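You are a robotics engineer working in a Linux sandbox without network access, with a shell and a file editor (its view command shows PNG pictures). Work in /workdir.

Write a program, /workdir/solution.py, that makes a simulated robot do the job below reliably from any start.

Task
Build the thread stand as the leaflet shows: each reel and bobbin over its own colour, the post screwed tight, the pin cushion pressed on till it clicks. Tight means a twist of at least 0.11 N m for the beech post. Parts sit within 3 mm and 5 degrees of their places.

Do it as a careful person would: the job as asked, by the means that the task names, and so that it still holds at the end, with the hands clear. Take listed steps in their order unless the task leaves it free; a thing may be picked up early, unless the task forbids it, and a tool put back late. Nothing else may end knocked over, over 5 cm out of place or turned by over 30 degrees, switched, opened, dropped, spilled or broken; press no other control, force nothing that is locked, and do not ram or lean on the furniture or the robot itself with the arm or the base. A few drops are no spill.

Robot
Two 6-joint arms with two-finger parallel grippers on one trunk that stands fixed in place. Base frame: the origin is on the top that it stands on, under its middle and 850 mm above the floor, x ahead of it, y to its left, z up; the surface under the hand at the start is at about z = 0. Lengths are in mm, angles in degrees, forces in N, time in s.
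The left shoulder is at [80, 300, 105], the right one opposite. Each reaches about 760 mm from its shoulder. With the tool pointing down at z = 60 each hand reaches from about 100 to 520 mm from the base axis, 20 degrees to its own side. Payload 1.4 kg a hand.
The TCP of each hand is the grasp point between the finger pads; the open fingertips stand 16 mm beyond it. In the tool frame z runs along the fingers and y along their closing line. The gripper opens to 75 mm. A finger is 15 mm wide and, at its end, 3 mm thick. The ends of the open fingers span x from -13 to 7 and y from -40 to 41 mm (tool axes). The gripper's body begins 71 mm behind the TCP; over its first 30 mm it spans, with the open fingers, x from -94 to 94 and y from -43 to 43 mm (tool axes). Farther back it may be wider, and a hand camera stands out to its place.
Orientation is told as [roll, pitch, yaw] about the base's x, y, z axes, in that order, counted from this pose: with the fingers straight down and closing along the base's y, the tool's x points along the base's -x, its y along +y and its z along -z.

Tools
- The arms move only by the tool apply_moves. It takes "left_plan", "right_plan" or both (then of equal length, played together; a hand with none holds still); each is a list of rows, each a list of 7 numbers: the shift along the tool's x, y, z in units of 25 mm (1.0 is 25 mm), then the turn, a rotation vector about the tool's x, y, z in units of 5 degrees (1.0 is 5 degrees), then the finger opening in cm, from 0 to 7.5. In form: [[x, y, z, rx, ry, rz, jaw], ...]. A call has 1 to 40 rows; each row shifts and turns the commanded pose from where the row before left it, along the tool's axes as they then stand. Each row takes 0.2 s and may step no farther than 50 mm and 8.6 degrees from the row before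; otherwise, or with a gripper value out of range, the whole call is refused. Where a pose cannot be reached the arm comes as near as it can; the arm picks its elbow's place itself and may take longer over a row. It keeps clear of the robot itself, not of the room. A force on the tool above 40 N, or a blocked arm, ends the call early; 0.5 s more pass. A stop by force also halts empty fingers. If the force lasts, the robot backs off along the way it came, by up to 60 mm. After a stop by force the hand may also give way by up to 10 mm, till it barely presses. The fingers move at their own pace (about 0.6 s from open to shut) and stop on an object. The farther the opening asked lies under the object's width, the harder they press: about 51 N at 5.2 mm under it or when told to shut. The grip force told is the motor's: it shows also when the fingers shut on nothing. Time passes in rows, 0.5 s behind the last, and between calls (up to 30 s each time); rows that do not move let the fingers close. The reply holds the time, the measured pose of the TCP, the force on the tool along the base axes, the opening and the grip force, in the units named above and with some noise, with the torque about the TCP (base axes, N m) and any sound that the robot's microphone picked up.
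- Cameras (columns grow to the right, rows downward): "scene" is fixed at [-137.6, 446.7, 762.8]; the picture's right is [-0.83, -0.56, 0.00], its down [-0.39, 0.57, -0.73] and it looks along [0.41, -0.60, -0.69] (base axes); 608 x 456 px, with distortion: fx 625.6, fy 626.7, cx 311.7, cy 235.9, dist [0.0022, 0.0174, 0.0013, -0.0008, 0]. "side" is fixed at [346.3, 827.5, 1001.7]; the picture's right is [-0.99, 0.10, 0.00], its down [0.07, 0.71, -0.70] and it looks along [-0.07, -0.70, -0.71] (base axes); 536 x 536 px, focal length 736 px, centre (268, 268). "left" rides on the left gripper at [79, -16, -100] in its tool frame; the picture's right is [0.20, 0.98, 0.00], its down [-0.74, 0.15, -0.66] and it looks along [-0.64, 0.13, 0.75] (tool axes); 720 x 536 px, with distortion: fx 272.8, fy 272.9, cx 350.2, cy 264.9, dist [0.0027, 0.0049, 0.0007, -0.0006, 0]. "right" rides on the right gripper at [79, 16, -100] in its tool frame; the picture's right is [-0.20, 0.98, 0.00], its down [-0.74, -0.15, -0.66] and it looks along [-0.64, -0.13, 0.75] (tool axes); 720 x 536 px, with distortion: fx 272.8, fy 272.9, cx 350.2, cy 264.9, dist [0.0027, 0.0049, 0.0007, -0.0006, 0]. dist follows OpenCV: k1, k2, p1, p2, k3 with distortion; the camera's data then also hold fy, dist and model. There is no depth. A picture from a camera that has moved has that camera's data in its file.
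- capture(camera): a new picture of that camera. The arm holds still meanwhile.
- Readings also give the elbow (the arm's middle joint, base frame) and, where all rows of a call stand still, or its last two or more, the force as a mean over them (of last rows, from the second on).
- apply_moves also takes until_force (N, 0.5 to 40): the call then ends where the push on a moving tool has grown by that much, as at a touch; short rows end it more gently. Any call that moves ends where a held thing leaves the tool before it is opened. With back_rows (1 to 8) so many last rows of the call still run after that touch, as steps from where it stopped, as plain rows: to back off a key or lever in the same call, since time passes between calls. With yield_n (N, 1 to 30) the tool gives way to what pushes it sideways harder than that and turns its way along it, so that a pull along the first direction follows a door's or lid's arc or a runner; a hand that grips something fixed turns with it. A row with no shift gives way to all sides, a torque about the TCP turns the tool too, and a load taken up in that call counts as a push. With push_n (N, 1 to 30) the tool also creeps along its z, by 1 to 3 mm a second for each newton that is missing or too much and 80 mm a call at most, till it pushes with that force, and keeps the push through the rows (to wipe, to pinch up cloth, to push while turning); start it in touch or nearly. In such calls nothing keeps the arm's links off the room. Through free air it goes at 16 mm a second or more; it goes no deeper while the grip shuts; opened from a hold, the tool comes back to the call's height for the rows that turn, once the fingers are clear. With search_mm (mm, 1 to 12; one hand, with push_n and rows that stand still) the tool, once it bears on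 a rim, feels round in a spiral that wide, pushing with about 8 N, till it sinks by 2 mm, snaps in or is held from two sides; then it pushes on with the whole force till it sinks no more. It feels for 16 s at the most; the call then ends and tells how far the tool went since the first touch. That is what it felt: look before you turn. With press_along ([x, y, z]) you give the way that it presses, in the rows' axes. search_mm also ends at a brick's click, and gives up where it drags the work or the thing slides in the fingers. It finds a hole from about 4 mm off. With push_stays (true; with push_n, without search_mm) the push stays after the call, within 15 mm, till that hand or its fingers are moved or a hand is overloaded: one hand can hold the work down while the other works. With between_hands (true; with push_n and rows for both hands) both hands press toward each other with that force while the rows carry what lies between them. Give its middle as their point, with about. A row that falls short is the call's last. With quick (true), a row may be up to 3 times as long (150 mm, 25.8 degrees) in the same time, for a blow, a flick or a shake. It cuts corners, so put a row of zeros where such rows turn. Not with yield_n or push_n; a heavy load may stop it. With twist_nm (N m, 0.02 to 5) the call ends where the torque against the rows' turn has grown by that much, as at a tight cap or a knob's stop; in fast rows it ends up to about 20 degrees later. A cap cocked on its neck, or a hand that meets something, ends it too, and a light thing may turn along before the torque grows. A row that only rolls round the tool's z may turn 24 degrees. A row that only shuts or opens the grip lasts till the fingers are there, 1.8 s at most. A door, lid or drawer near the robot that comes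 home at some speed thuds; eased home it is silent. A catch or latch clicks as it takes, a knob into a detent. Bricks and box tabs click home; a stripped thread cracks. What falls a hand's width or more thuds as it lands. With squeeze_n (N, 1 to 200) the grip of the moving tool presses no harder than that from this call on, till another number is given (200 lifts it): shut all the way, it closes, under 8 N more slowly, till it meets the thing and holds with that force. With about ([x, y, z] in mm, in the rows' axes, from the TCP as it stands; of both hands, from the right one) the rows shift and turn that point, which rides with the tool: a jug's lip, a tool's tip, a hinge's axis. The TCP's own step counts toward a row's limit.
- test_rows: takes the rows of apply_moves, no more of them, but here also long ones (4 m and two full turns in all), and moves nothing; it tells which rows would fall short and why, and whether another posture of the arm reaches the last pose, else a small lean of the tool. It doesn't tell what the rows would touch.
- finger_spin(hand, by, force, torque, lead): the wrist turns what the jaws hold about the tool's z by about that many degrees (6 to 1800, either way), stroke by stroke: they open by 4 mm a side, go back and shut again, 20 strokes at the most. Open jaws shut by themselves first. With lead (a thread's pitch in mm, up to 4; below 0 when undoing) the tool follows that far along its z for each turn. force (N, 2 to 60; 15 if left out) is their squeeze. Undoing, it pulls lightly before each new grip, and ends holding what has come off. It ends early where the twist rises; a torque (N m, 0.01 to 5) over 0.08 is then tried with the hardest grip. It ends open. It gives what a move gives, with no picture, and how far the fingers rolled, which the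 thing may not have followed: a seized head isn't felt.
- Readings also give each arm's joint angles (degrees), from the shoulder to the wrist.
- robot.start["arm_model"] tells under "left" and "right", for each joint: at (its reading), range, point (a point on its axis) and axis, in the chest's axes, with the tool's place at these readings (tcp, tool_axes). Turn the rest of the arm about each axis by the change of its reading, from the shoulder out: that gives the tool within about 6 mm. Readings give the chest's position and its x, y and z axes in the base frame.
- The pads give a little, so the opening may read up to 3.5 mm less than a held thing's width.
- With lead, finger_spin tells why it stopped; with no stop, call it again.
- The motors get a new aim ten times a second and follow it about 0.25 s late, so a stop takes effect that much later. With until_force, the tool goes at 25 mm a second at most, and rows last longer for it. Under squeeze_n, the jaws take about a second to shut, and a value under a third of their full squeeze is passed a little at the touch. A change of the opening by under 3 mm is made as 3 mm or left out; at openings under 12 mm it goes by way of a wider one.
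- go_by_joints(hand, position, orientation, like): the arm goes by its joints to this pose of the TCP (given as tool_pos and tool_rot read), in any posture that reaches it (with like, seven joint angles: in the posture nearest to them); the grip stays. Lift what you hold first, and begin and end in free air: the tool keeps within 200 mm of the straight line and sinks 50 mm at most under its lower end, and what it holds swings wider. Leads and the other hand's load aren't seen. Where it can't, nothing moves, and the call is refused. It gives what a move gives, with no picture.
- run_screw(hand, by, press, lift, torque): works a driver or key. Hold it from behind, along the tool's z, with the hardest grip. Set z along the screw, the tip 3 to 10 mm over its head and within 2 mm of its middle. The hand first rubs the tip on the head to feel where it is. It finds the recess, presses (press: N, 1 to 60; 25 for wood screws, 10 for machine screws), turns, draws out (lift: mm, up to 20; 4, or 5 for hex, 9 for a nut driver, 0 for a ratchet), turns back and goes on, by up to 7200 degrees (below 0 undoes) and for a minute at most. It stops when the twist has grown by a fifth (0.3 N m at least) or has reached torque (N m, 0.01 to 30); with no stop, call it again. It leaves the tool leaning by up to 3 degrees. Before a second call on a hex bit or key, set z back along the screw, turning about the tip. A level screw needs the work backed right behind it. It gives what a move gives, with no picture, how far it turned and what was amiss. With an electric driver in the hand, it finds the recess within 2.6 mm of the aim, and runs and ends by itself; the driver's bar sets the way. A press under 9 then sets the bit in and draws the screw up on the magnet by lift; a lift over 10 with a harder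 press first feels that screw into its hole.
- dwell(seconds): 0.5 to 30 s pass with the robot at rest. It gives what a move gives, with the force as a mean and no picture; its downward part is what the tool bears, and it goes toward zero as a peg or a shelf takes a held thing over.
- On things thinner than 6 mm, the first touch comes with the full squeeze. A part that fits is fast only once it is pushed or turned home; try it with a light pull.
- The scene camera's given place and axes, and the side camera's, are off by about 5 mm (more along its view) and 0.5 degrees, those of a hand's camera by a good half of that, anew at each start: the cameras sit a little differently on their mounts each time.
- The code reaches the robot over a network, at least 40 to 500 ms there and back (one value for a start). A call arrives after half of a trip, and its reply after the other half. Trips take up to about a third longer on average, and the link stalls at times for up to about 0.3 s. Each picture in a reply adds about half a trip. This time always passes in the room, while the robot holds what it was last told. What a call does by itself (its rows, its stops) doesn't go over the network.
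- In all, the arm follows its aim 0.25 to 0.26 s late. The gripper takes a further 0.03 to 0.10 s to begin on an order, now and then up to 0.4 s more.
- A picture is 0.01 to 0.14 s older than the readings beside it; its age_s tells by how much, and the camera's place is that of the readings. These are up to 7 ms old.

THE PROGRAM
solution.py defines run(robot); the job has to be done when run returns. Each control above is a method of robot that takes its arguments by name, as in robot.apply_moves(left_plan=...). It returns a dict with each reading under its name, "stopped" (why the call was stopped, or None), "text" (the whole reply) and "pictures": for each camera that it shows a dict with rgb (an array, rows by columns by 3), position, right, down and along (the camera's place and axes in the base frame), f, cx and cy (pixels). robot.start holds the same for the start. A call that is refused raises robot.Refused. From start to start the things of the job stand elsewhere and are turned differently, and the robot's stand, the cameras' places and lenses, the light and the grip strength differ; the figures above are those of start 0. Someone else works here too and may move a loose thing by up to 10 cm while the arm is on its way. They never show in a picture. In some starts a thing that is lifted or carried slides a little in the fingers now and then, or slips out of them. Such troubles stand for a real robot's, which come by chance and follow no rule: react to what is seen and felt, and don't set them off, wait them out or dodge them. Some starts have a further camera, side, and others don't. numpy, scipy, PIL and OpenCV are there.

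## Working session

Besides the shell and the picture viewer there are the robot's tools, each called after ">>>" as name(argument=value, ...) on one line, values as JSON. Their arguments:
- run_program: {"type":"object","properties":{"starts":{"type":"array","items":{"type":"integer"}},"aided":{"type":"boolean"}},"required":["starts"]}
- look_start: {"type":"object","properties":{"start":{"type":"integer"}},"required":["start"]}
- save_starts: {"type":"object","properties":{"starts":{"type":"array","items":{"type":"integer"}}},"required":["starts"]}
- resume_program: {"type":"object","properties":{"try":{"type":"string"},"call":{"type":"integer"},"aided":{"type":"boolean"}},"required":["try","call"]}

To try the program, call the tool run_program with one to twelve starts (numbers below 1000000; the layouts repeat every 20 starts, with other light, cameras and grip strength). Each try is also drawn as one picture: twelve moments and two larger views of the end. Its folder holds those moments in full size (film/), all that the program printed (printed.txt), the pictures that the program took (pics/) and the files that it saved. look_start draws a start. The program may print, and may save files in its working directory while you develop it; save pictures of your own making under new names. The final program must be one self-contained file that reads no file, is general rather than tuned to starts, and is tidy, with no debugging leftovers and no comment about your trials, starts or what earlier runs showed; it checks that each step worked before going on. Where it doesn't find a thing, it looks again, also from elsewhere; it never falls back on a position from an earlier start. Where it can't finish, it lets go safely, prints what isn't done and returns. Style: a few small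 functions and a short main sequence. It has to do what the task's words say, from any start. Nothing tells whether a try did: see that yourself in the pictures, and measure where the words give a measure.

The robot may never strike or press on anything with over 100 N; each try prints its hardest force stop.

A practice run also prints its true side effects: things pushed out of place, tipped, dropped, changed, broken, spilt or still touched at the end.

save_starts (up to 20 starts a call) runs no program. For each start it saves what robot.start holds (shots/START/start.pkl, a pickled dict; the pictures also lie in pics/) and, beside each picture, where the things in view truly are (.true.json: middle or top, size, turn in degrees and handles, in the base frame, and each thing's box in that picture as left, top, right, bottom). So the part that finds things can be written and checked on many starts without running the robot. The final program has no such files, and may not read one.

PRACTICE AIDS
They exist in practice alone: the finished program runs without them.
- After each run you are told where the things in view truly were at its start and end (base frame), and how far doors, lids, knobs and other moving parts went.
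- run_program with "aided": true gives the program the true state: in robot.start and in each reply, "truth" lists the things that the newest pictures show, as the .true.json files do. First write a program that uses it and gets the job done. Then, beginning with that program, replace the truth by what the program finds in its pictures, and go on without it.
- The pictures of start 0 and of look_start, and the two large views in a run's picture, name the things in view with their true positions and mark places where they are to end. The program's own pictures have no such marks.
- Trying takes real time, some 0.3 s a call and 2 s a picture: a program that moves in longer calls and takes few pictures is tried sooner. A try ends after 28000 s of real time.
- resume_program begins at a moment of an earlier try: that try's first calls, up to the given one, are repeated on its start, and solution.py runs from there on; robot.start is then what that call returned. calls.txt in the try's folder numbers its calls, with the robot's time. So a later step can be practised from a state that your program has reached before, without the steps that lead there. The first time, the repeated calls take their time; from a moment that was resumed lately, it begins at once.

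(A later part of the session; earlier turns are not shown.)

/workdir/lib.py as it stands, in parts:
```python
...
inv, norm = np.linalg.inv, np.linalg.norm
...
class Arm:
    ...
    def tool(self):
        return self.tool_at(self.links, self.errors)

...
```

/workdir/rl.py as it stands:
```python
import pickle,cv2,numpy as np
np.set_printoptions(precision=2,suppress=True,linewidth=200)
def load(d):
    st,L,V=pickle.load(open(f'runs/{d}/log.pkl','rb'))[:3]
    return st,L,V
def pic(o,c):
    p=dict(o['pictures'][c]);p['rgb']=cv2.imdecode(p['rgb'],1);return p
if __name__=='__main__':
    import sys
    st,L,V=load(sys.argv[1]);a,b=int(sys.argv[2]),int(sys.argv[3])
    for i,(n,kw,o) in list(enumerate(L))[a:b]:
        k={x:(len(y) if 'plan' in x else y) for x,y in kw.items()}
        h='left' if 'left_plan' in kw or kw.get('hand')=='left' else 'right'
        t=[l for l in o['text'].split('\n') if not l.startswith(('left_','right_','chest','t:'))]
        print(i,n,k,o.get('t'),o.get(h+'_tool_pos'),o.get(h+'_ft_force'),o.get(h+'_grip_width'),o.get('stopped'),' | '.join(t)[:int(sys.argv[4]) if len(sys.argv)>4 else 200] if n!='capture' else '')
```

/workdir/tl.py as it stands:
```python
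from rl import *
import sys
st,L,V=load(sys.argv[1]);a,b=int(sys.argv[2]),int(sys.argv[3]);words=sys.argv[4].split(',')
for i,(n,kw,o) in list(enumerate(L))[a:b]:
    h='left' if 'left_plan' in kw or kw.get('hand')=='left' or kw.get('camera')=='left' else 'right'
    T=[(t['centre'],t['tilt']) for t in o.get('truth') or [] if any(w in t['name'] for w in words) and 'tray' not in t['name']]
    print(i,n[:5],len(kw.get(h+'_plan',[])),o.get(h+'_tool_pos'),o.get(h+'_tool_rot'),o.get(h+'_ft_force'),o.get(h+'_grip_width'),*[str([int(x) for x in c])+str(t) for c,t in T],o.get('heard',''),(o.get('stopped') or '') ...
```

```bash
cd /workdir; python3 tl.py 030_start15 50 125 "foot,post" | cut -c1-170
```

```text
50 apply 4 [248.2, -370.1, 196.0] [-0.1, -17.9, -17.6] [0.6, -0.6, 1.1] 75.0 [374, -21, 21]0 [268, 210, 58]0  
51 apply 16 [266.5, 210.3, 128.0] [-1.8, -10.7, -23.2] [1.5, -0.5, 1.2] 42.9 [374, -21, 21]0 [268, 210, 58]0  
52 captu 0 None None None None [374, -21, 21]0 [268, 210, 58]0  
53 go_by 0 [267.1, 210.0, 127.3] [-1.8, -10.9, -23.2] [-0.1, -0.1, -0.6] 42.9 [374, -21, 21]0 [268, 210, 58]0  
54 apply 5 [266.4, 211.7, 84.5] [-1.2, -13.0, -22.2] [2.3, 0.1, 1.3] 42.9 [374, -21, 21]0 [268, 210, 58]0  
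55 captu 0 None None None None [374, -21, 21]0 [268, 210, 58]0  
56 apply 2 [268.3, 211.1, 84.5] [-1.3, -13.4, -22.1] [1.0, -0.4, 0.8] 42.9 [374, -21, 21]0 [268, 210, 58]0  
57 go_by 0 [268.2, 211.0, 84.5] [-1.3, -13.4, -22.2] [-0.3, -0.5, -0.4] 42.9 [374, -21, 21]0 [268, 210, 58]0  
58 apply 4 [267.3, 211.6, 77.5] [-1.3, -11.4, -22.1] [-1.2, 0.8, 0.7] 42.9 [374, -21, 21]0 [268, 210, 58]0  
59 apply 2 [267.0, 211.1, 77.0] [-1.3, -11.2, -22.3] [-0.5, 1.1, 1.6] 25.5 [374, -21, 21]0 [268, 211, 58]0  
60 apply 4 [266.9, 211.2, 101.0] [-1.3, -10.8, -22.3] [0.3, 0.4, -1.3] 25.5 [374, -21, 21]0 [268, 211, 81]1  
61 captu 0 None None None None [374, -21, 21]0 [268, 211, 81]1  
62 apply 6 [267.1, 211.9, 178.6] [-1.3, -10.8, -22.2] [-2.0, 0.5, -1.7] 25.5 [374, -21, 21]0 [268, 211, 159]0  
63 apply 19 [373.1, -20.3, 132.4] [-1.5, -11.6, -44.8] [-3.4, 4.0, -1.2] 25.5 [374, -21, 21]0 [374, -24, 112]0  
64 captu 0 None None None None [374, -21, 21]0 [373, -23, 112]0  
65 go_by 0 [372.1, -19.4, 132.8] [-1.6, -11.4, -44.8] [-2.5, 2.3, -1.4] 25.5 [374, -21, 21]0 [373, -23, 112]0  
66 apply 2 [376.6, -16.2, 121.2] [-1.7, -12.1, -44.1] [3.2, -4.2, 1.2] 25.5 [374, -21, 21]0 [376, -21, 100]0  
67 apply 2 [375.6, -17.8, 118.7] [-1.7, -12.0, -44.3] [0.7, -0.7, 0.1] 25.5 [374, -21, 21]0 [377, -21, 98]0  
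68 go_by 0 [375.7, -17.6, 118.6] [-1.6, -12.0, -44.3] [-0.4, 0.9, -0.6] 25.5 [374, -21, 21]0 [377, -21, 98]0  
69 captu 0 None None None None [374, -21, 21]0 [377, -21, 98]0  
70 apply 2 [370.5, -19.2, 121.5] [-1.7, -11.8, -44.9] [4.4, -3.9, 1.3] 25.5 [374, -21, 21]0 [372, -22, 100]0  
71 apply 2 [376.0, -17.0, 124.9] [-1.7, -12.9, -44.2] [-0.4, -0.2, 0.2] 25.5 [374, -21, 21]0 [376, -21, 104]1  
72 apply 2 [370.8, -20.2, 124.9] [-1.6, -12.6, -45.0] [1.0, 0.6, -0.3] 25.5 [374, -21, 21]0 [373, -23, 104]1  
73 apply 2 [375.0, -16.6, 125.0] [-1.6, -12.6, -44.3] [-1.2, 1.3, -1.4] 25.5 [374, -21, 21]0 [375, -21, 104]1  
74 apply 2 [372.6, -18.8, 125.1] [-1.7, -12.7, -44.7] [2.1, -2.1, 1.1] 25.5 [374, -21, 21]0 [375, -22, 104]1  
75 go_by 0 [372.9, -18.4, 125.0] [-1.7, -12.6, -44.6] [0.7, -0.5, -0.5] 25.5 [374, -21, 21]0 [375, -22, 104]1  
76 captu 0 None None None None [374, -21, 21]0 [375, -22, 104]1  
77 apply 7 [373.6, -18.4, 108.5] [-1.7, -10.5, -44.5] [-0.1, 0.5, 0.0] 25.5 [374, -21, 21]0 [374, -22, 88]0  
78 captu 0 None None None None [374, -21, 21]0 [374, -22, 88]0  
79 apply 2 [373.1, -19.0, 106.0] [-1.6, -10.1, -44.6] [-2.7, 2.7, 0.2] 42.6 [374, -21, 21]0 [374, -21, 87]0  
80 apply 4 [372.8, -18.1, 134.7] [-1.7, -14.0, -44.6] [1.0, 0.1, -1.7] 42.6 [374, -21, 21]0 [374, -21, 87]0  
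81 apply 4 [374.2, -19.0, 178.5] [-1.8, -18.3, -44.5] [-2.0, 1.9, -2.0] 42.6 [374, -21, 21]0 [374, -21, 87]0  
82 apply 23 [264.7, 425.5, 197.7] [-0.5, -13.8, 32.0] [1.8, -0.2, 2.4] 42.6 [374, -21, 21]0 [374, -21, 87]0  
83 apply 20 [295.9, -52.0, 170.9] [0.7, -8.2, 48.1] [1.4, 2.1, 1.1] 42.9 [374, -21, 21]0 [374, -21, 87]0  
84 captu 0 None None None None [374, -21, 21]0 [374, -21, 87]0  
85 go_by 0 [295.8, -51.5, 170.5] [0.8, -8.3, 48.1] [-0.5, -0.7, -0.3] 42.9 [374, -21, 21]0 [374, -21, 87]0  
86 go_by 0 [264.5, 425.4, 197.3] [-0.5, -13.7, 31.9] [1.5, -0.2, -0.9] 42.6 [374, -21, 21]0 [374, -21, 87]0  
87 apply 2 [294.4, -53.0, 189.3] [0.6, -13.2, 48.1] [1.7, 2.4, 2.4] 42.9 [374, -21, 21]0 [374, -21, 87]0  
88 apply 15 [269.1, -329.3, 181.0] [-0.1, -14.4, -5.0] [0.9, -0.4, 1.4] 75.0 [374, -21, 21]0 [374, -21, 87]0  
89 captu 0 None None None None [374, -21, 21]0 [374, -21, 87]0  
90 apply 15 [307.0, -256.5, 178.5] [-0.8, -16.9, 37.7] [-1.8, -0.3, -0.8] 75.0 [374, -21, 21]0 [374, -21, 87]0  
91 captu 0 None None None None [374, -21, 21]0 [374, -21, 87]0  
92 apply 8 [214.7, -211.8, 170.2] [0.4, -7.2, 32.8] [0.6, 0.8, 1.4] 75.0 [374, -21, 21]0 [374, -21, 87]0  
93 captu 0 None None None None [374, -21, 21]0 [374, -21, 87]0  
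94 apply 8 [179.1, -128.5, 175.1] [0.2, -12.1, 57.5] [-1.3, -1.7, -1.3] 75.0 [374, -21, 21]0 [374, -21, 87]0  
95 captu 0 None None None None [374, -21, 21]0 [374, -21, 87]0  
96 apply 6 [228.0, -103.6, 172.7] [0.4, -19.3, 32.1] [-1.2, -1.7, -1.7] 75.0 [374, -21, 21]0 [374, -21, 87]0  
97 captu 0 None None None None [374, -21, 21]0 [374, -21, 87]0  
98 apply 19 [248.0, -371.4, 194.1] [-0.2, -17.6, -18.1] [1.9, 0.1, 1.3] 75.0 [374, -21, 21]0 [374, -21, 87]0  
99 apply 5 [297.8, 374.3, 184.4] [-1.7, -11.2, 18.2] [-0.2, -0.4, -1.2] 74.7 [374, -21, 21]0 [374, -21, 87]0  
100 captu 0 None None None None [374, -21, 21]0 [374, -21, 87]0  
101 apply 8 [347.0, 302.1, 177.8] [-1.0, -13.5, 25.5] [-2.7, 0.7, -1.2] 74.7 [374, -21, 21]0 [374, -21, 87]0  
102 captu 0 None None None None [374, -21, 21]0 [374, -21, 87]0  
103 apply 13 [263.4, 226.4, 172.8] [-1.4, -3.9, -18.6] [2.1, 0.2, 0.4] 74.7 [374, -21, 21]0 [374, -21, 87]0  
104 captu 0 None None None None [374, -21, 21]0 [374, -21, 87]0  
105 apply 8 [232.9, 125.2, 178.4] [-1.7, -9.2, -44.3] [-1.8, 1.9, -1.5] 74.7 [374, -21, 21]0 [374, -21, 87]0  
106 captu 0 None None None None [374, -21, 21]0 [374, -21, 87]0  
107 apply 6 [288.9, 113.5, 172.6] [-1.6, -17.4, -57.8] [-2.0, 0.7, -2.3] 74.7 [374, -21, 21]0 [374, -21, 87]0  
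108 captu 0 None None None None [374, -21, 21]0 [374, -21, 87]0  
109 apply 19 [264.5, 424.1, 197.8] [-1.0, -13.8, 31.5] [2.3, 1.2, 2.3] 74.7 [374, -21, 21]0 [374, -21, 87]0  
110 apply 20 [291.8, -49.9, 164.3] [0.8, -11.9, 48.6] [2.4, 2.8, 0.9] 42.9 [374, -21, 21]0 [374, -21, 87]0  
111 captu 0 None None None None [374, -21, 21]0 [374, -21, 87]0  
112 go_by 0 [291.5, -49.5, 164.0] [0.8, -11.9, 48.6] [-1.2, 0.5, 0.6] 42.9 [374, -21, 21]0 [374, -21, 87]0  
113 go_by 0 [264.3, 423.8, 197.5] [-1.1, -13.7, 31.6] [0.3, 0.6, 0.1] 74.7 [374, -21, 21]0 [374, -21, 87]0  
114 apply 3 [291.9, -49.7, 187.8] [0.8, -12.2, 48.5] [-2.0, -2.1, -2.6] 42.9 [374, -21, 21]0 [374, -21, 87]0  
115 apply 13 [240.3, -293.2, 177.0] [0.4, -14.7, -7.2] [2.1, 0.0, 1.3] 75.0 [374, -21, 21]0 [374, -21, 87]0  
116 captu 0 None None None None [374, -21, 21]0 [374, -21, 87]0  
117 apply 13 [267.4, -225.6, 175.7] [-0.5, -17.4, 35.4] [-1.9, -0.9, -1.0] 75.0 [374, -21, 21]0 [374, -21, 87]0  
118 captu 0 None None None None [374, -21, 21]0 [374, -21, 87]0  
119 apply 7 [174.1, -204.2, 165.6] [0.6, -7.5, 30.6] [2.2, 0.7, 1.2] 75.0 [374, -21, 21]0 [374, -21, 87]0  
120 captu 0 None None None None [374, -21, 21]0 [374, -21, 87]0  
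121 apply 8 [135.2, -137.5, 171.4] [0.6, -12.6, 55.2] [0.1, -1.3, -1.6] 75.0 [374, -21, 21]0 [374, -21, 87]0  
122 captu 0 None None None None [374, -21, 21]0 [374, -21, 87]0  
123 apply 7 [176.9, -103.0, 170.5] [1.2, -19.4, 29.8] [-0.2, -1.5, -0.7] 75.0 [374, -21, 21]0 [374, -21, 87]0  
124 captu 0 None None None None [374, -21, 21]0 [374, -21, 87]0  
```

```bash
cd /workdir; cat > mv.py <<'E'
from rl import *
import sys
for d in sys.argv[1:]:
    st,L,V=load(d);prev={i:t for i,t in enumerate(st['truth'])};tool={h:st[h+'_tool_pos'] for h in('left','right')};last=st['truth'];lastcap=0
    for i,(n,kw,o) in enumerate(L):
        T=o.get('truth')
        h='left' if 'left_plan' in kw or kw.get('hand')=='left' or kw.get('camera')=='left' else 'right'
        p=o.get(h+'_tool_pos')
        if T and len(T)==len(last):
            shut=n=='apply_moves' and kw[h+'_plan'][-1][6]==0
            for a,b in zip(last,T):
                dd=np.linalg.norm(np.array(a['centre'])-b['centre'])
                near=p is not None and np.linalg.norm((np.array(b['centre'])-p)[:2])<45 and (shut or n!='apply_moves' or dd<10)
                if a['name']==b['name'] and dd>(2.5 if 'tray' in a['name'] or 'foot' in a['name'] else 6) and not near: print(d,i,n[:5],h,a['name'],a['centre'],'->',b['centre'],round(b['yaw']-a['yaw']),'tool',tool[h],'->',p,o.get('t'))
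        if T: last=T
        if p: tool[h]=p
E
python3 mv.py 030_start{15,19,18,40,14,16} 029_start{1,2,24} | cut -c1-220
```

```text
030_start15 20 apply right stone stand foot [294.0, -60.0, 21.0] -> [374.0, -21.0, 21.0] -3 tool [316.1, -87.3, 121.7] -> [239.6, -43.9, 102.4] 33.1
030_start19 20 apply right stone stand foot [300.0, -50.0, 21.0] -> [369.0, -54.0, 21.0] -10 tool [325.4, -90.2, 114.9] -> [256.0, -50.7, 91.2] 30.0
030_start40 129 apply right spindle tray [300.0, 165.0, 13.0] -> [298.0, 168.0, 13.0] 0 tool [331.2, 125.3, 73.8] -> [331.3, 124.5, 72.7] 383.5
030_start40 130 apply right brass spindle [344.0, 235.0, 53.0] -> [346.0, 257.0, 53.0] 5 tool [331.3, 124.5, 72.7] -> [351.0, 156.1, 102.6] 385.0
030_start40 130 apply right brass spindle [344.0, 190.0, 53.0] -> [350.0, 211.0, 53.0] 5 tool [331.3, 124.5, 72.7] -> [351.0, 156.1, 102.6] 385.0
030_start40 130 apply right purple pin cushion [267.0, 127.0, 22.0] -> [280.0, 140.0, 22.0] 6 tool [331.3, 124.5, 72.7] -> [351.0, 156.1, 102.6] 385.0
030_start40 130 apply right spindle tray [298.0, 168.0, 13.0] -> [308.0, 184.0, 13.0] 6 tool [331.3, 124.5, 72.7] -> [351.0, 156.1, 102.6] 385.0
030_start40 131 captu right brass spindle [358.0, 120.0, 57.0] -> [360.0, 123.0, 62.0] 0 tool [351.0, 156.1, 102.6] -> None None
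030_start40 131 captu right spindle tray [308.0, 184.0, 13.0] -> [309.0, 187.0, 13.0] 1 tool [351.0, 156.1, 102.6] -> None None
030_start40 132 apply right spindle tray [309.0, 187.0, 13.0] -> [307.0, 183.0, 13.0] -2 tool [351.0, 156.1, 102.6] -> [351.6, 153.8, 149.4] 387.5
030_start40 420 apply right yellow machine bobbin [265.0, -199.0, 10.0] -> [268.0, -193.0, 10.0] -1 tool [263.9, -301.5, 27.3] -> [263.4, -302.1, 27.1] 818.0
030_start40 420 apply right reel tray [300.0, -275.0, 6.0] -> [302.0, -270.0, 6.0] -1 tool [263.9, -301.5, 27.3] -> [263.4, -302.1, 27.1] 818.0
030_start40 496 apply right red machine bobbin [267.0, -244.0, 10.0] -> [269.0, -236.0, 10.0] 0 tool [266.4, -352.9, 27.6] -> [266.2, -353.3, 27.5] 919.1
030_start40 496 apply right reel tray [302.0, -269.0, 6.0] -> [304.0, -262.0, 6.0] 0 tool [266.4, -352.9, 27.6] -> [266.2, -353.3, 27.5] 919.1
029_start1 418 apply right green machine bobbin [260.0, -303.0, 10.0] -> [306.0, -321.0, 10.0] 1 tool [260.6, -0.9, 186.8] -> [259.5, -305.7, 77.4] 798.6
029_start1 419 captu right green machine bobbin [306.0, -321.0, 10.0] -> [324.0, -327.0, 10.0] 0 tool [259.5, -305.7, 77.4] -> None None
029_start2 292 apply right green cotton reel [335.0, -249.0, 25.0] -> [309.0, -267.0, 25.0] 0 tool [246.3, -401.6, 195.5] -> [335.3, -251.8, 90.2] 568.3
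029_start24 246 apply right purple pin cushion [263.0, 29.0, 22.0] -> [254.0, 7.0, 22.0] -4 tool [331.5, 153.0, 105.8] -> [261.4, -86.0, 124.0] 557.6
029_start24 246 apply right spindle tray [294.0, 70.0, 13.0] -> [287.0, 45.0, 13.0] -4 tool [331.5, 153.0, 105.8] -> [261.4, -86.0, 124.0] 557.6
```

```bash
cd /workdir; python3 tl.py 029_start24 238 250 "spindle,cushion" | cut -c1-220; python3 - <<'E'
from rl import *
st,L,V=load('029_start24')
for i in list(range(236,250))+[len(L)-1]: print(i,[(t['name'],t['centre']) for t in L[i][2]['truth'] if 'tray' in t['name']])
E
cut -c1-200 runs/030_start40/dev.txt | head -30; python3 tl.py 030_start40 118 134 "spindle" | cut -c1-220
```

```text
238 apply 2 [333.8, 153.9, 86.7] [-0.7, -27.5, 61.2] [2.6, 4.1, 1.1] 21.6 [337, 138, 53]0 [264, -195, 54]0 [356, -95, 54]0 [360, -191, 54]0 [263, 29, 22]0  
239 go_by 0 [333.0, 154.2, 86.0] [-0.6, -27.4, 61.3] [0.0, 0.5, 0.6] 21.6 [337, 138, 53]0 [264, -195, 54]0 [356, -95, 54]0 [360, -191, 54]0 [263, 29, 22]0  
240 apply 4 [332.9, 154.1, 84.8] [-0.6, -27.3, 61.3] [-0.2, 0.7, 1.1] 21.6 [337, 138, 53]0 [264, -195, 54]0 [356, -95, 54]0 [360, -191, 54]0 [263, 29, 22]0  
241 apply 3 [332.4, 153.3, 81.9] [-0.5, -26.9, 61.3] [-0.8, -0.9, 1.4] 21.6 [337, 138, 53]0 [264, -195, 54]0 [356, -95, 54]0 [360, -191, 54]0 [263, 29, 22]0  
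242 apply 3 [332.4, 153.1, 79.4] [-0.5, -26.6, 61.3] [-0.1, -0.7, 0.7] 21.6 [337, 138, 53]0 [264, -195, 54]0 [356, -95, 54]0 [360, -191, 54]0 [263, 29, 22]0  
243 apply 2 [331.4, 153.4, 78.9] [-0.2, -26.6, 61.3] [-1.9, -3.7, 2.2] 4.9 [336, 139, 53]0 [264, -195, 54]0 [356, -95, 54]0 [360, -191, 54]0 [263, 29, 22]0  
244 apply 4 [331.5, 153.0, 105.8] [-0.2, -27.1, 61.3] [-3.3, -5.7, -2.8] 4.9 [336, 139, 65]1 [264, -195, 54]0 [356, -95, 54]0 [360, -191, 54]0 [263, 29, 22]0  
245 captu 0 None None None None [336, 139, 65]1 [264, -195, 54]0 [356, -95, 54]0 [360, -191, 54]0 [263, 29, 22]0  
246 apply 19 [261.4, -86.0, 124.0] [-0.4, -25.6, 48.3] [1.3, 2.2, 0.8] 4.9 [263, -99, 86]3 [264, -195, 54]0 [356, -95, 54]0 [360, -191, 54]0 [254, 7, 22]0  
247 captu 0 None None None None [263, -98, 86]3 [264, -195, 54]0 [356, -95, 54]0 [360, -191, 54]0 [254, 7, 22]0  
248 go_by 0 [261.6, -85.3, 123.8] [-0.4, -25.7, 48.3] [-0.4, -0.1, 0.5] 4.9 [263, -98, 86]3 [264, -195, 54]0 [356, -95, 54]0 [360, -191, 54]0 [254, 7, 22]0  
249 apply 2 [258.4, -87.2, 115.4] [0.2, -27.1, 48.7] [0.8, 1.9, 1.3] 4.9 [261, -99, 77]1 [264, -195, 54]0 [356, -95, 54]0 [360, -191, 54]0 [254, 7, 22]0  
236 [('spindle tray', [294.0, 69.0, 13.0])]
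237 [('spindle tray', [294.0, 69.0, 13.0])]
238 [('spindle tray', [294.0, 69.0, 13.0])]
239 [('spindle tray', [294.0, 69.0, 13.0])]
240 [('spindle tray', [294.0, 69.0, 13.0])]
241 [('spindle tray', [294.0, 69.0, 13.0])]
242 [('spindle tray', [294.0, 69.0, 13.0])]
243 [('spindle tray', [294.0, 69.0, 13.0])]
244 [('spindle tray', [294.0, 70.0, 13.0])]
245 [('spindle tray', [294.0, 70.0, 13.0])]
246 [('spindle tray', [287.0, 45.0, 13.0])]
247 [('spindle tray', [287.0, 45.0, 13.0])]
248 [('spindle tray', [287.0, 45.0, 13.0])]
249 [('spindle tray', [287.0, 45.0, 13.0])]
586 [('reel tray', [300.0, -375.0, 6.0])]
53 errors [[-1.1, -0.5, -0.7, 5.2, -1.5, -0.1], [0.6, -0.9, -1.3, 3.9, 1.0, 0.7]] 14
53 == wood post left (12, 0, 0) [250. 211.   4.]
73  lined [-0.  -0.4  3.7] lean 1.0 err (array([ 0.9,  0.2, -0.1]), 1)
74  lowered [-0.6  0.7 -9. ] [-0.9, 2.4, -0.2]
85  spin (360.0, False)
91  spin (360.0, False)
97  spin (360.0, False)
103  spin (360.0, False)
109  spin (33.0, True)
115  spin (4.0, True)
117  confirmed [ 0.1 -0.3 -0.2 -0.6  0.2] 0.83
117 == brass spindle over the green ring right (12, -24, 0) [326.  98.   8.]
131    see brass spindle 0.26 68 0.0 [4, 2, 4, 2, 1, 0.01] [-0.  0.  0. -0. -0.]
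131    see brass spindle 0.17 80 0.0 [4, 2, 4, 2, 1, 0.01] [-0.  0.  0. -0. -0.]
131    see brass spindle 0.2 85 0.0 [4, 2, 4, 2, 1, 0.01] [-0.  0.  0. -0. -0.]
153  lined [1.1 0.9 6.5] lean 1.5 err (array([ 1. ,  0.7, -0.5]), 2)
154  lowered [ -0.8  -0.2 -11.4] [-0.9, -1.2, 0.2]
155    see brass spindle 0.54 43 0.5407158541124921 [0.1, 0.5, 3, 0.3, 0.05, 0.01] [ 0.  0.  0.  0. -0.]
158  lowered [ -0.1  -0.3 -19.1] [-1.6, -2.3, 3.2]
161  confirmed [-0.3 -0.5  0.1  0.  -0.1] 0.9
161 == brass spindle over the yellow ring left (12, 0, 0) [326. 143.   8.]
165    see brass spindle 0.0 88 0.0 [5, 5, 2, 0.7, 0.7, 0.01] [0. 0. 0. 0. 0.]
165 FAILED the brass spindle is not where it was []
190  looked round [278. -52.  28.] [('brass spindle', [337.0, 166.0, 8.0]), ('brass spindle', [333.0, 211.0, 8.0]), ('brass spindle', [329.0, 255.0, 8.0]), ('green reel', [314.0, -249.0, 4.0]), ('yell
190 == brass spindle over the yellow ring left (12, 0, 0) [337. 166.   8.]
214  lined [ 1.1 -0.7  5.7] lean 1.0 err (array([ 1.2,  0.3, -0.3]), 1)
215  lowered [-0.7  0.7 -9.7] [-0.4, 1.3, 0.8]
219  lowered [ -0.6   0.6 -18.2] [-1.4, 1.9, 2.4]
222  confirmed [-0.2  0.4 -1.2 -0.6 -0.7] 0.77
222 == brass spindle over the blue ring left (12, 0, 12) [333. 211.   8.]
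118 apply 5 [289.6, -34.4, 181.6] [-1.6, -9.4, 49.8] [1.4, 2.5, 1.4] 43.5 [345, 232, 53]0 [345, 187, 53]0 [345, 142, 53]0 [345, 97, 53]0  
119 apply 14 [334.0, 120.7, 124.3] [2.6, -20.3, 32.2] [2.2, 3.0, 1.8] 21.4 [345, 232, 53]0 [345, 187, 53]0 [345, 142, 53]0 [345, 97, 53]0  
120 captu 0 None None None None [345, 232, 53]0 [345, 187, 53]0 [345, 142, 53]0 [345, 97, 53]0  
121 go_by 0 [335.2, 121.7, 130.3] [3.2, -21.4, 32.0] [-0.9, -4.2, -2.1] 21.4 [345, 232, 53]0 [345, 187, 53]0 [345, 142, 53]0 [345, 97, 53]0  
122 apply 5 [335.3, 121.3, 74.8] [1.0, -17.4, 32.7] [0.1, 0.3, 0.4] 21.4 [345, 232, 53]0 [345, 187, 53]0 [345, 142, 53]0 [345, 97, 53]0  
123 captu 0 None None None None [345, 232, 53]0 [345, 187, 53]0 [345, 142, 53]0 [345, 97, 53]0  
124 apply 2 [332.7, 127.4, 85.7] [1.6, -18.8, 33.1] [0.0, -0.3, -0.7] 21.4 [345, 232, 53]0 [345, 187, 53]0 [345, 142, 53]0 [345, 97, 53]0  
125 apply 2 [329.7, 122.4, 84.9] [1.1, -17.6, 33.2] [-2.0, -1.2, -0.6] 21.4 [345, 232, 53]0 [345, 187, 53]0 [345, 142, 53]0 [345, 97, 53]0  
126 apply 2 [331.3, 125.1, 90.3] [1.5, -18.6, 33.1] [-2.0, -2.9, -1.1] 21.4 [345, 232, 53]0 [345, 187, 53]0 [345, 142, 53]0 [345, 97, 53]0  
127 go_by 0 [331.9, 125.1, 90.7] [1.6, -18.6, 33.1] [-0.3, -0.7, 0.2] 21.4 [345, 232, 53]0 [345, 187, 53]0 [345, 142, 53]0 [345, 97, 53]0  
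128 apply 6 [331.2, 125.3, 73.8] [0.9, -16.9, 33.4] [-2.9, -5.7, -1.9] 21.4 [345, 232, 53]0 [345, 187, 53]0 [345, 142, 53]0 [345, 97, 53]0  
129 apply 2 [331.3, 124.5, 72.7] [0.5, -16.6, 33.5] [-2.5, -5.2, 0.0] 4.6 [344, 235, 53]0 [344, 190, 53]0 [344, 145, 53]0 [343, 100, 53]1  
130 apply 4 [351.0, 156.1, 102.6] [4.4, -24.5, 32.1] [-2.1, -2.6, -2.6] 4.4 [346, 257, 53]0 [350, 211, 53]0 [355, 167, 53]0 [358, 120, 57]5  
131 captu 0 None None None None [346, 260, 53]0 [351, 214, 53]0 [357, 170, 53]0 [360, 123, 62]6  
132 apply 5 [351.6, 153.8, 149.4] [8.1, -31.8, 30.3] [2.9, 4.6, 2.4] 4.4 [346, 254, 53]0 [350, 210, 53]0 [354, 165, 53]0 [374, 145, 154]22  
133 apply 15 [344.4, -82.0, 112.0] [-1.3, -17.0, 37.9] [-0.2, 0.7, 1.6] 4.4 [346, 254, 53]0 [350, 210, 53]0 [354, 165, 53]0 [348, -98, 93]1  
```

```bash
cd /workdir; python3 - <<'E'
import pickle,numpy as np
np.set_printoptions(precision=1,suppress=True,linewidth=200)
st,L,V,S,SE=pickle.load(open('runs/030_start40/log.pkl','rb'))
print(st['arm_model']['right']['range'])
for i,h,m0,c0,c,m,T,n in SE:
    if 117<i<134: print(i,h,'cmd',c,'got',m,T[:3,3],n,[l for l in L[i][2]['text'].split('\n') if not l.startswith(('left_','right_','chest','t:'))][:2] if i in(130,132) else '')
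for i in (121,127): print(L[i][1],L[i][2]['right_joint angles'])
E
```

```text
[[-148.0, 173.0], [-88.0, 118.0], [0.0, 0.0], [2.0, 175.0], [-88.0, 88.0], [2.0, 178.0], [-118.0, 118.0]]
118 right cmd [50.  20.3 66.3 83.4 91.3 -0.1] got [49.9 20.9 65.8 83.9 91.6  0.2] [276.6 -53.8 182.1] 4 
119 right cmd [57.1 47.5 34.9 75.7 96.5 23.6] got [56.9 50.8 31.3 78.2 96.  23.2] [325.7  98.6 119.8] 13 
122 right cmd [57.4 51.7 41.7 70.2 96.9 23.7] got [56.9 51.3 41.5 70.7 96.1 23.2] [325.7  99.6  71.4] 4 
124 right cmd [57.9 48.8 41.7 70.3 96.5 23.5] got [57.6 51.1 39.6 71.3 96.2 23.2] [325.6 104.2  81.7] 1 
125 right cmd [57.6 50.9 40.  72.9 96.5 23.5] got [57.5 51.1 39.6 72.7 96.1 23.2] [322.4  99.4  81.5] 1 
126 right cmd [57.6 51.  40.  71.4 96.5 23.5] got [57.6 51.  38.7 72.7 96.2 23.2] [324.1 102.   86.4] 1 
128 right cmd [57.6 54.1 38.7 72.7 96.2 23.2] got [57.5 53.  38.6 72.5 96.  23.2] [324.  102.3  70.6] 5 
129 right cmd [57.6 54.1 38.7 72.7 96.2 23.2] got [57.5 53.4 38.  73.1 96.2 23.1] [323.9 101.6  69.7] 0 
130 right cmd [57.6 60.7 19.2 85.6 96.2 23.2] got [57.6 60.1 19.6 76.1 96.2 23.2] [344.8 133.   96.1] 3 ["right joints allow a turn about the tool's z of: [90.0, 0.0]"]
132 right cmd [57.4 43.4 41.3 61.5 95.8 23.3] got [57.5 45.3 39.  63.6 96.5 23. ] [344.9 131.5 139.5] 3 ["right joints allow a turn about the tool's z of: [90.0, -140.0]"]
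133 right cmd [38.1 13.  94.  56.5 91.1 -0.2] got [38.1 12.7 92.9 57.4 91.4  0.2] [326.5 -97.6 109.2] 14 
{'hand': 'right', 'position': [333.9929067216833, 120.68196303652995, 124.28633460723105], 'orientation': [2.628356821338181, -20.383351573523385, 32.202749944152465], 'like': [56.9452533406038, 50.75154568096709, 0.0, 31.34492855248391, 78.19998325964038, 95.96485168169836, 23.23040752808656]} [56.8, 49.9, 0.0, 31.8, 77.5, 95.8, 23.1]
{'hand': 'right', 'position': [331.30570628436567, 125.099862753595, 90.29669500875852], 'orientation': [1.5127089915324052, -18.610987978127636, 33.111237905972956], 'like': [57.55120728113832, 50.9747528176563, 0.0, 38.71746660125999, 72.65303529843823, 96.19458163698258, 23.22650367806309]} [57.5, 51.0, 0.0, 38.6, 72.7, 96.1, 23.2]
```

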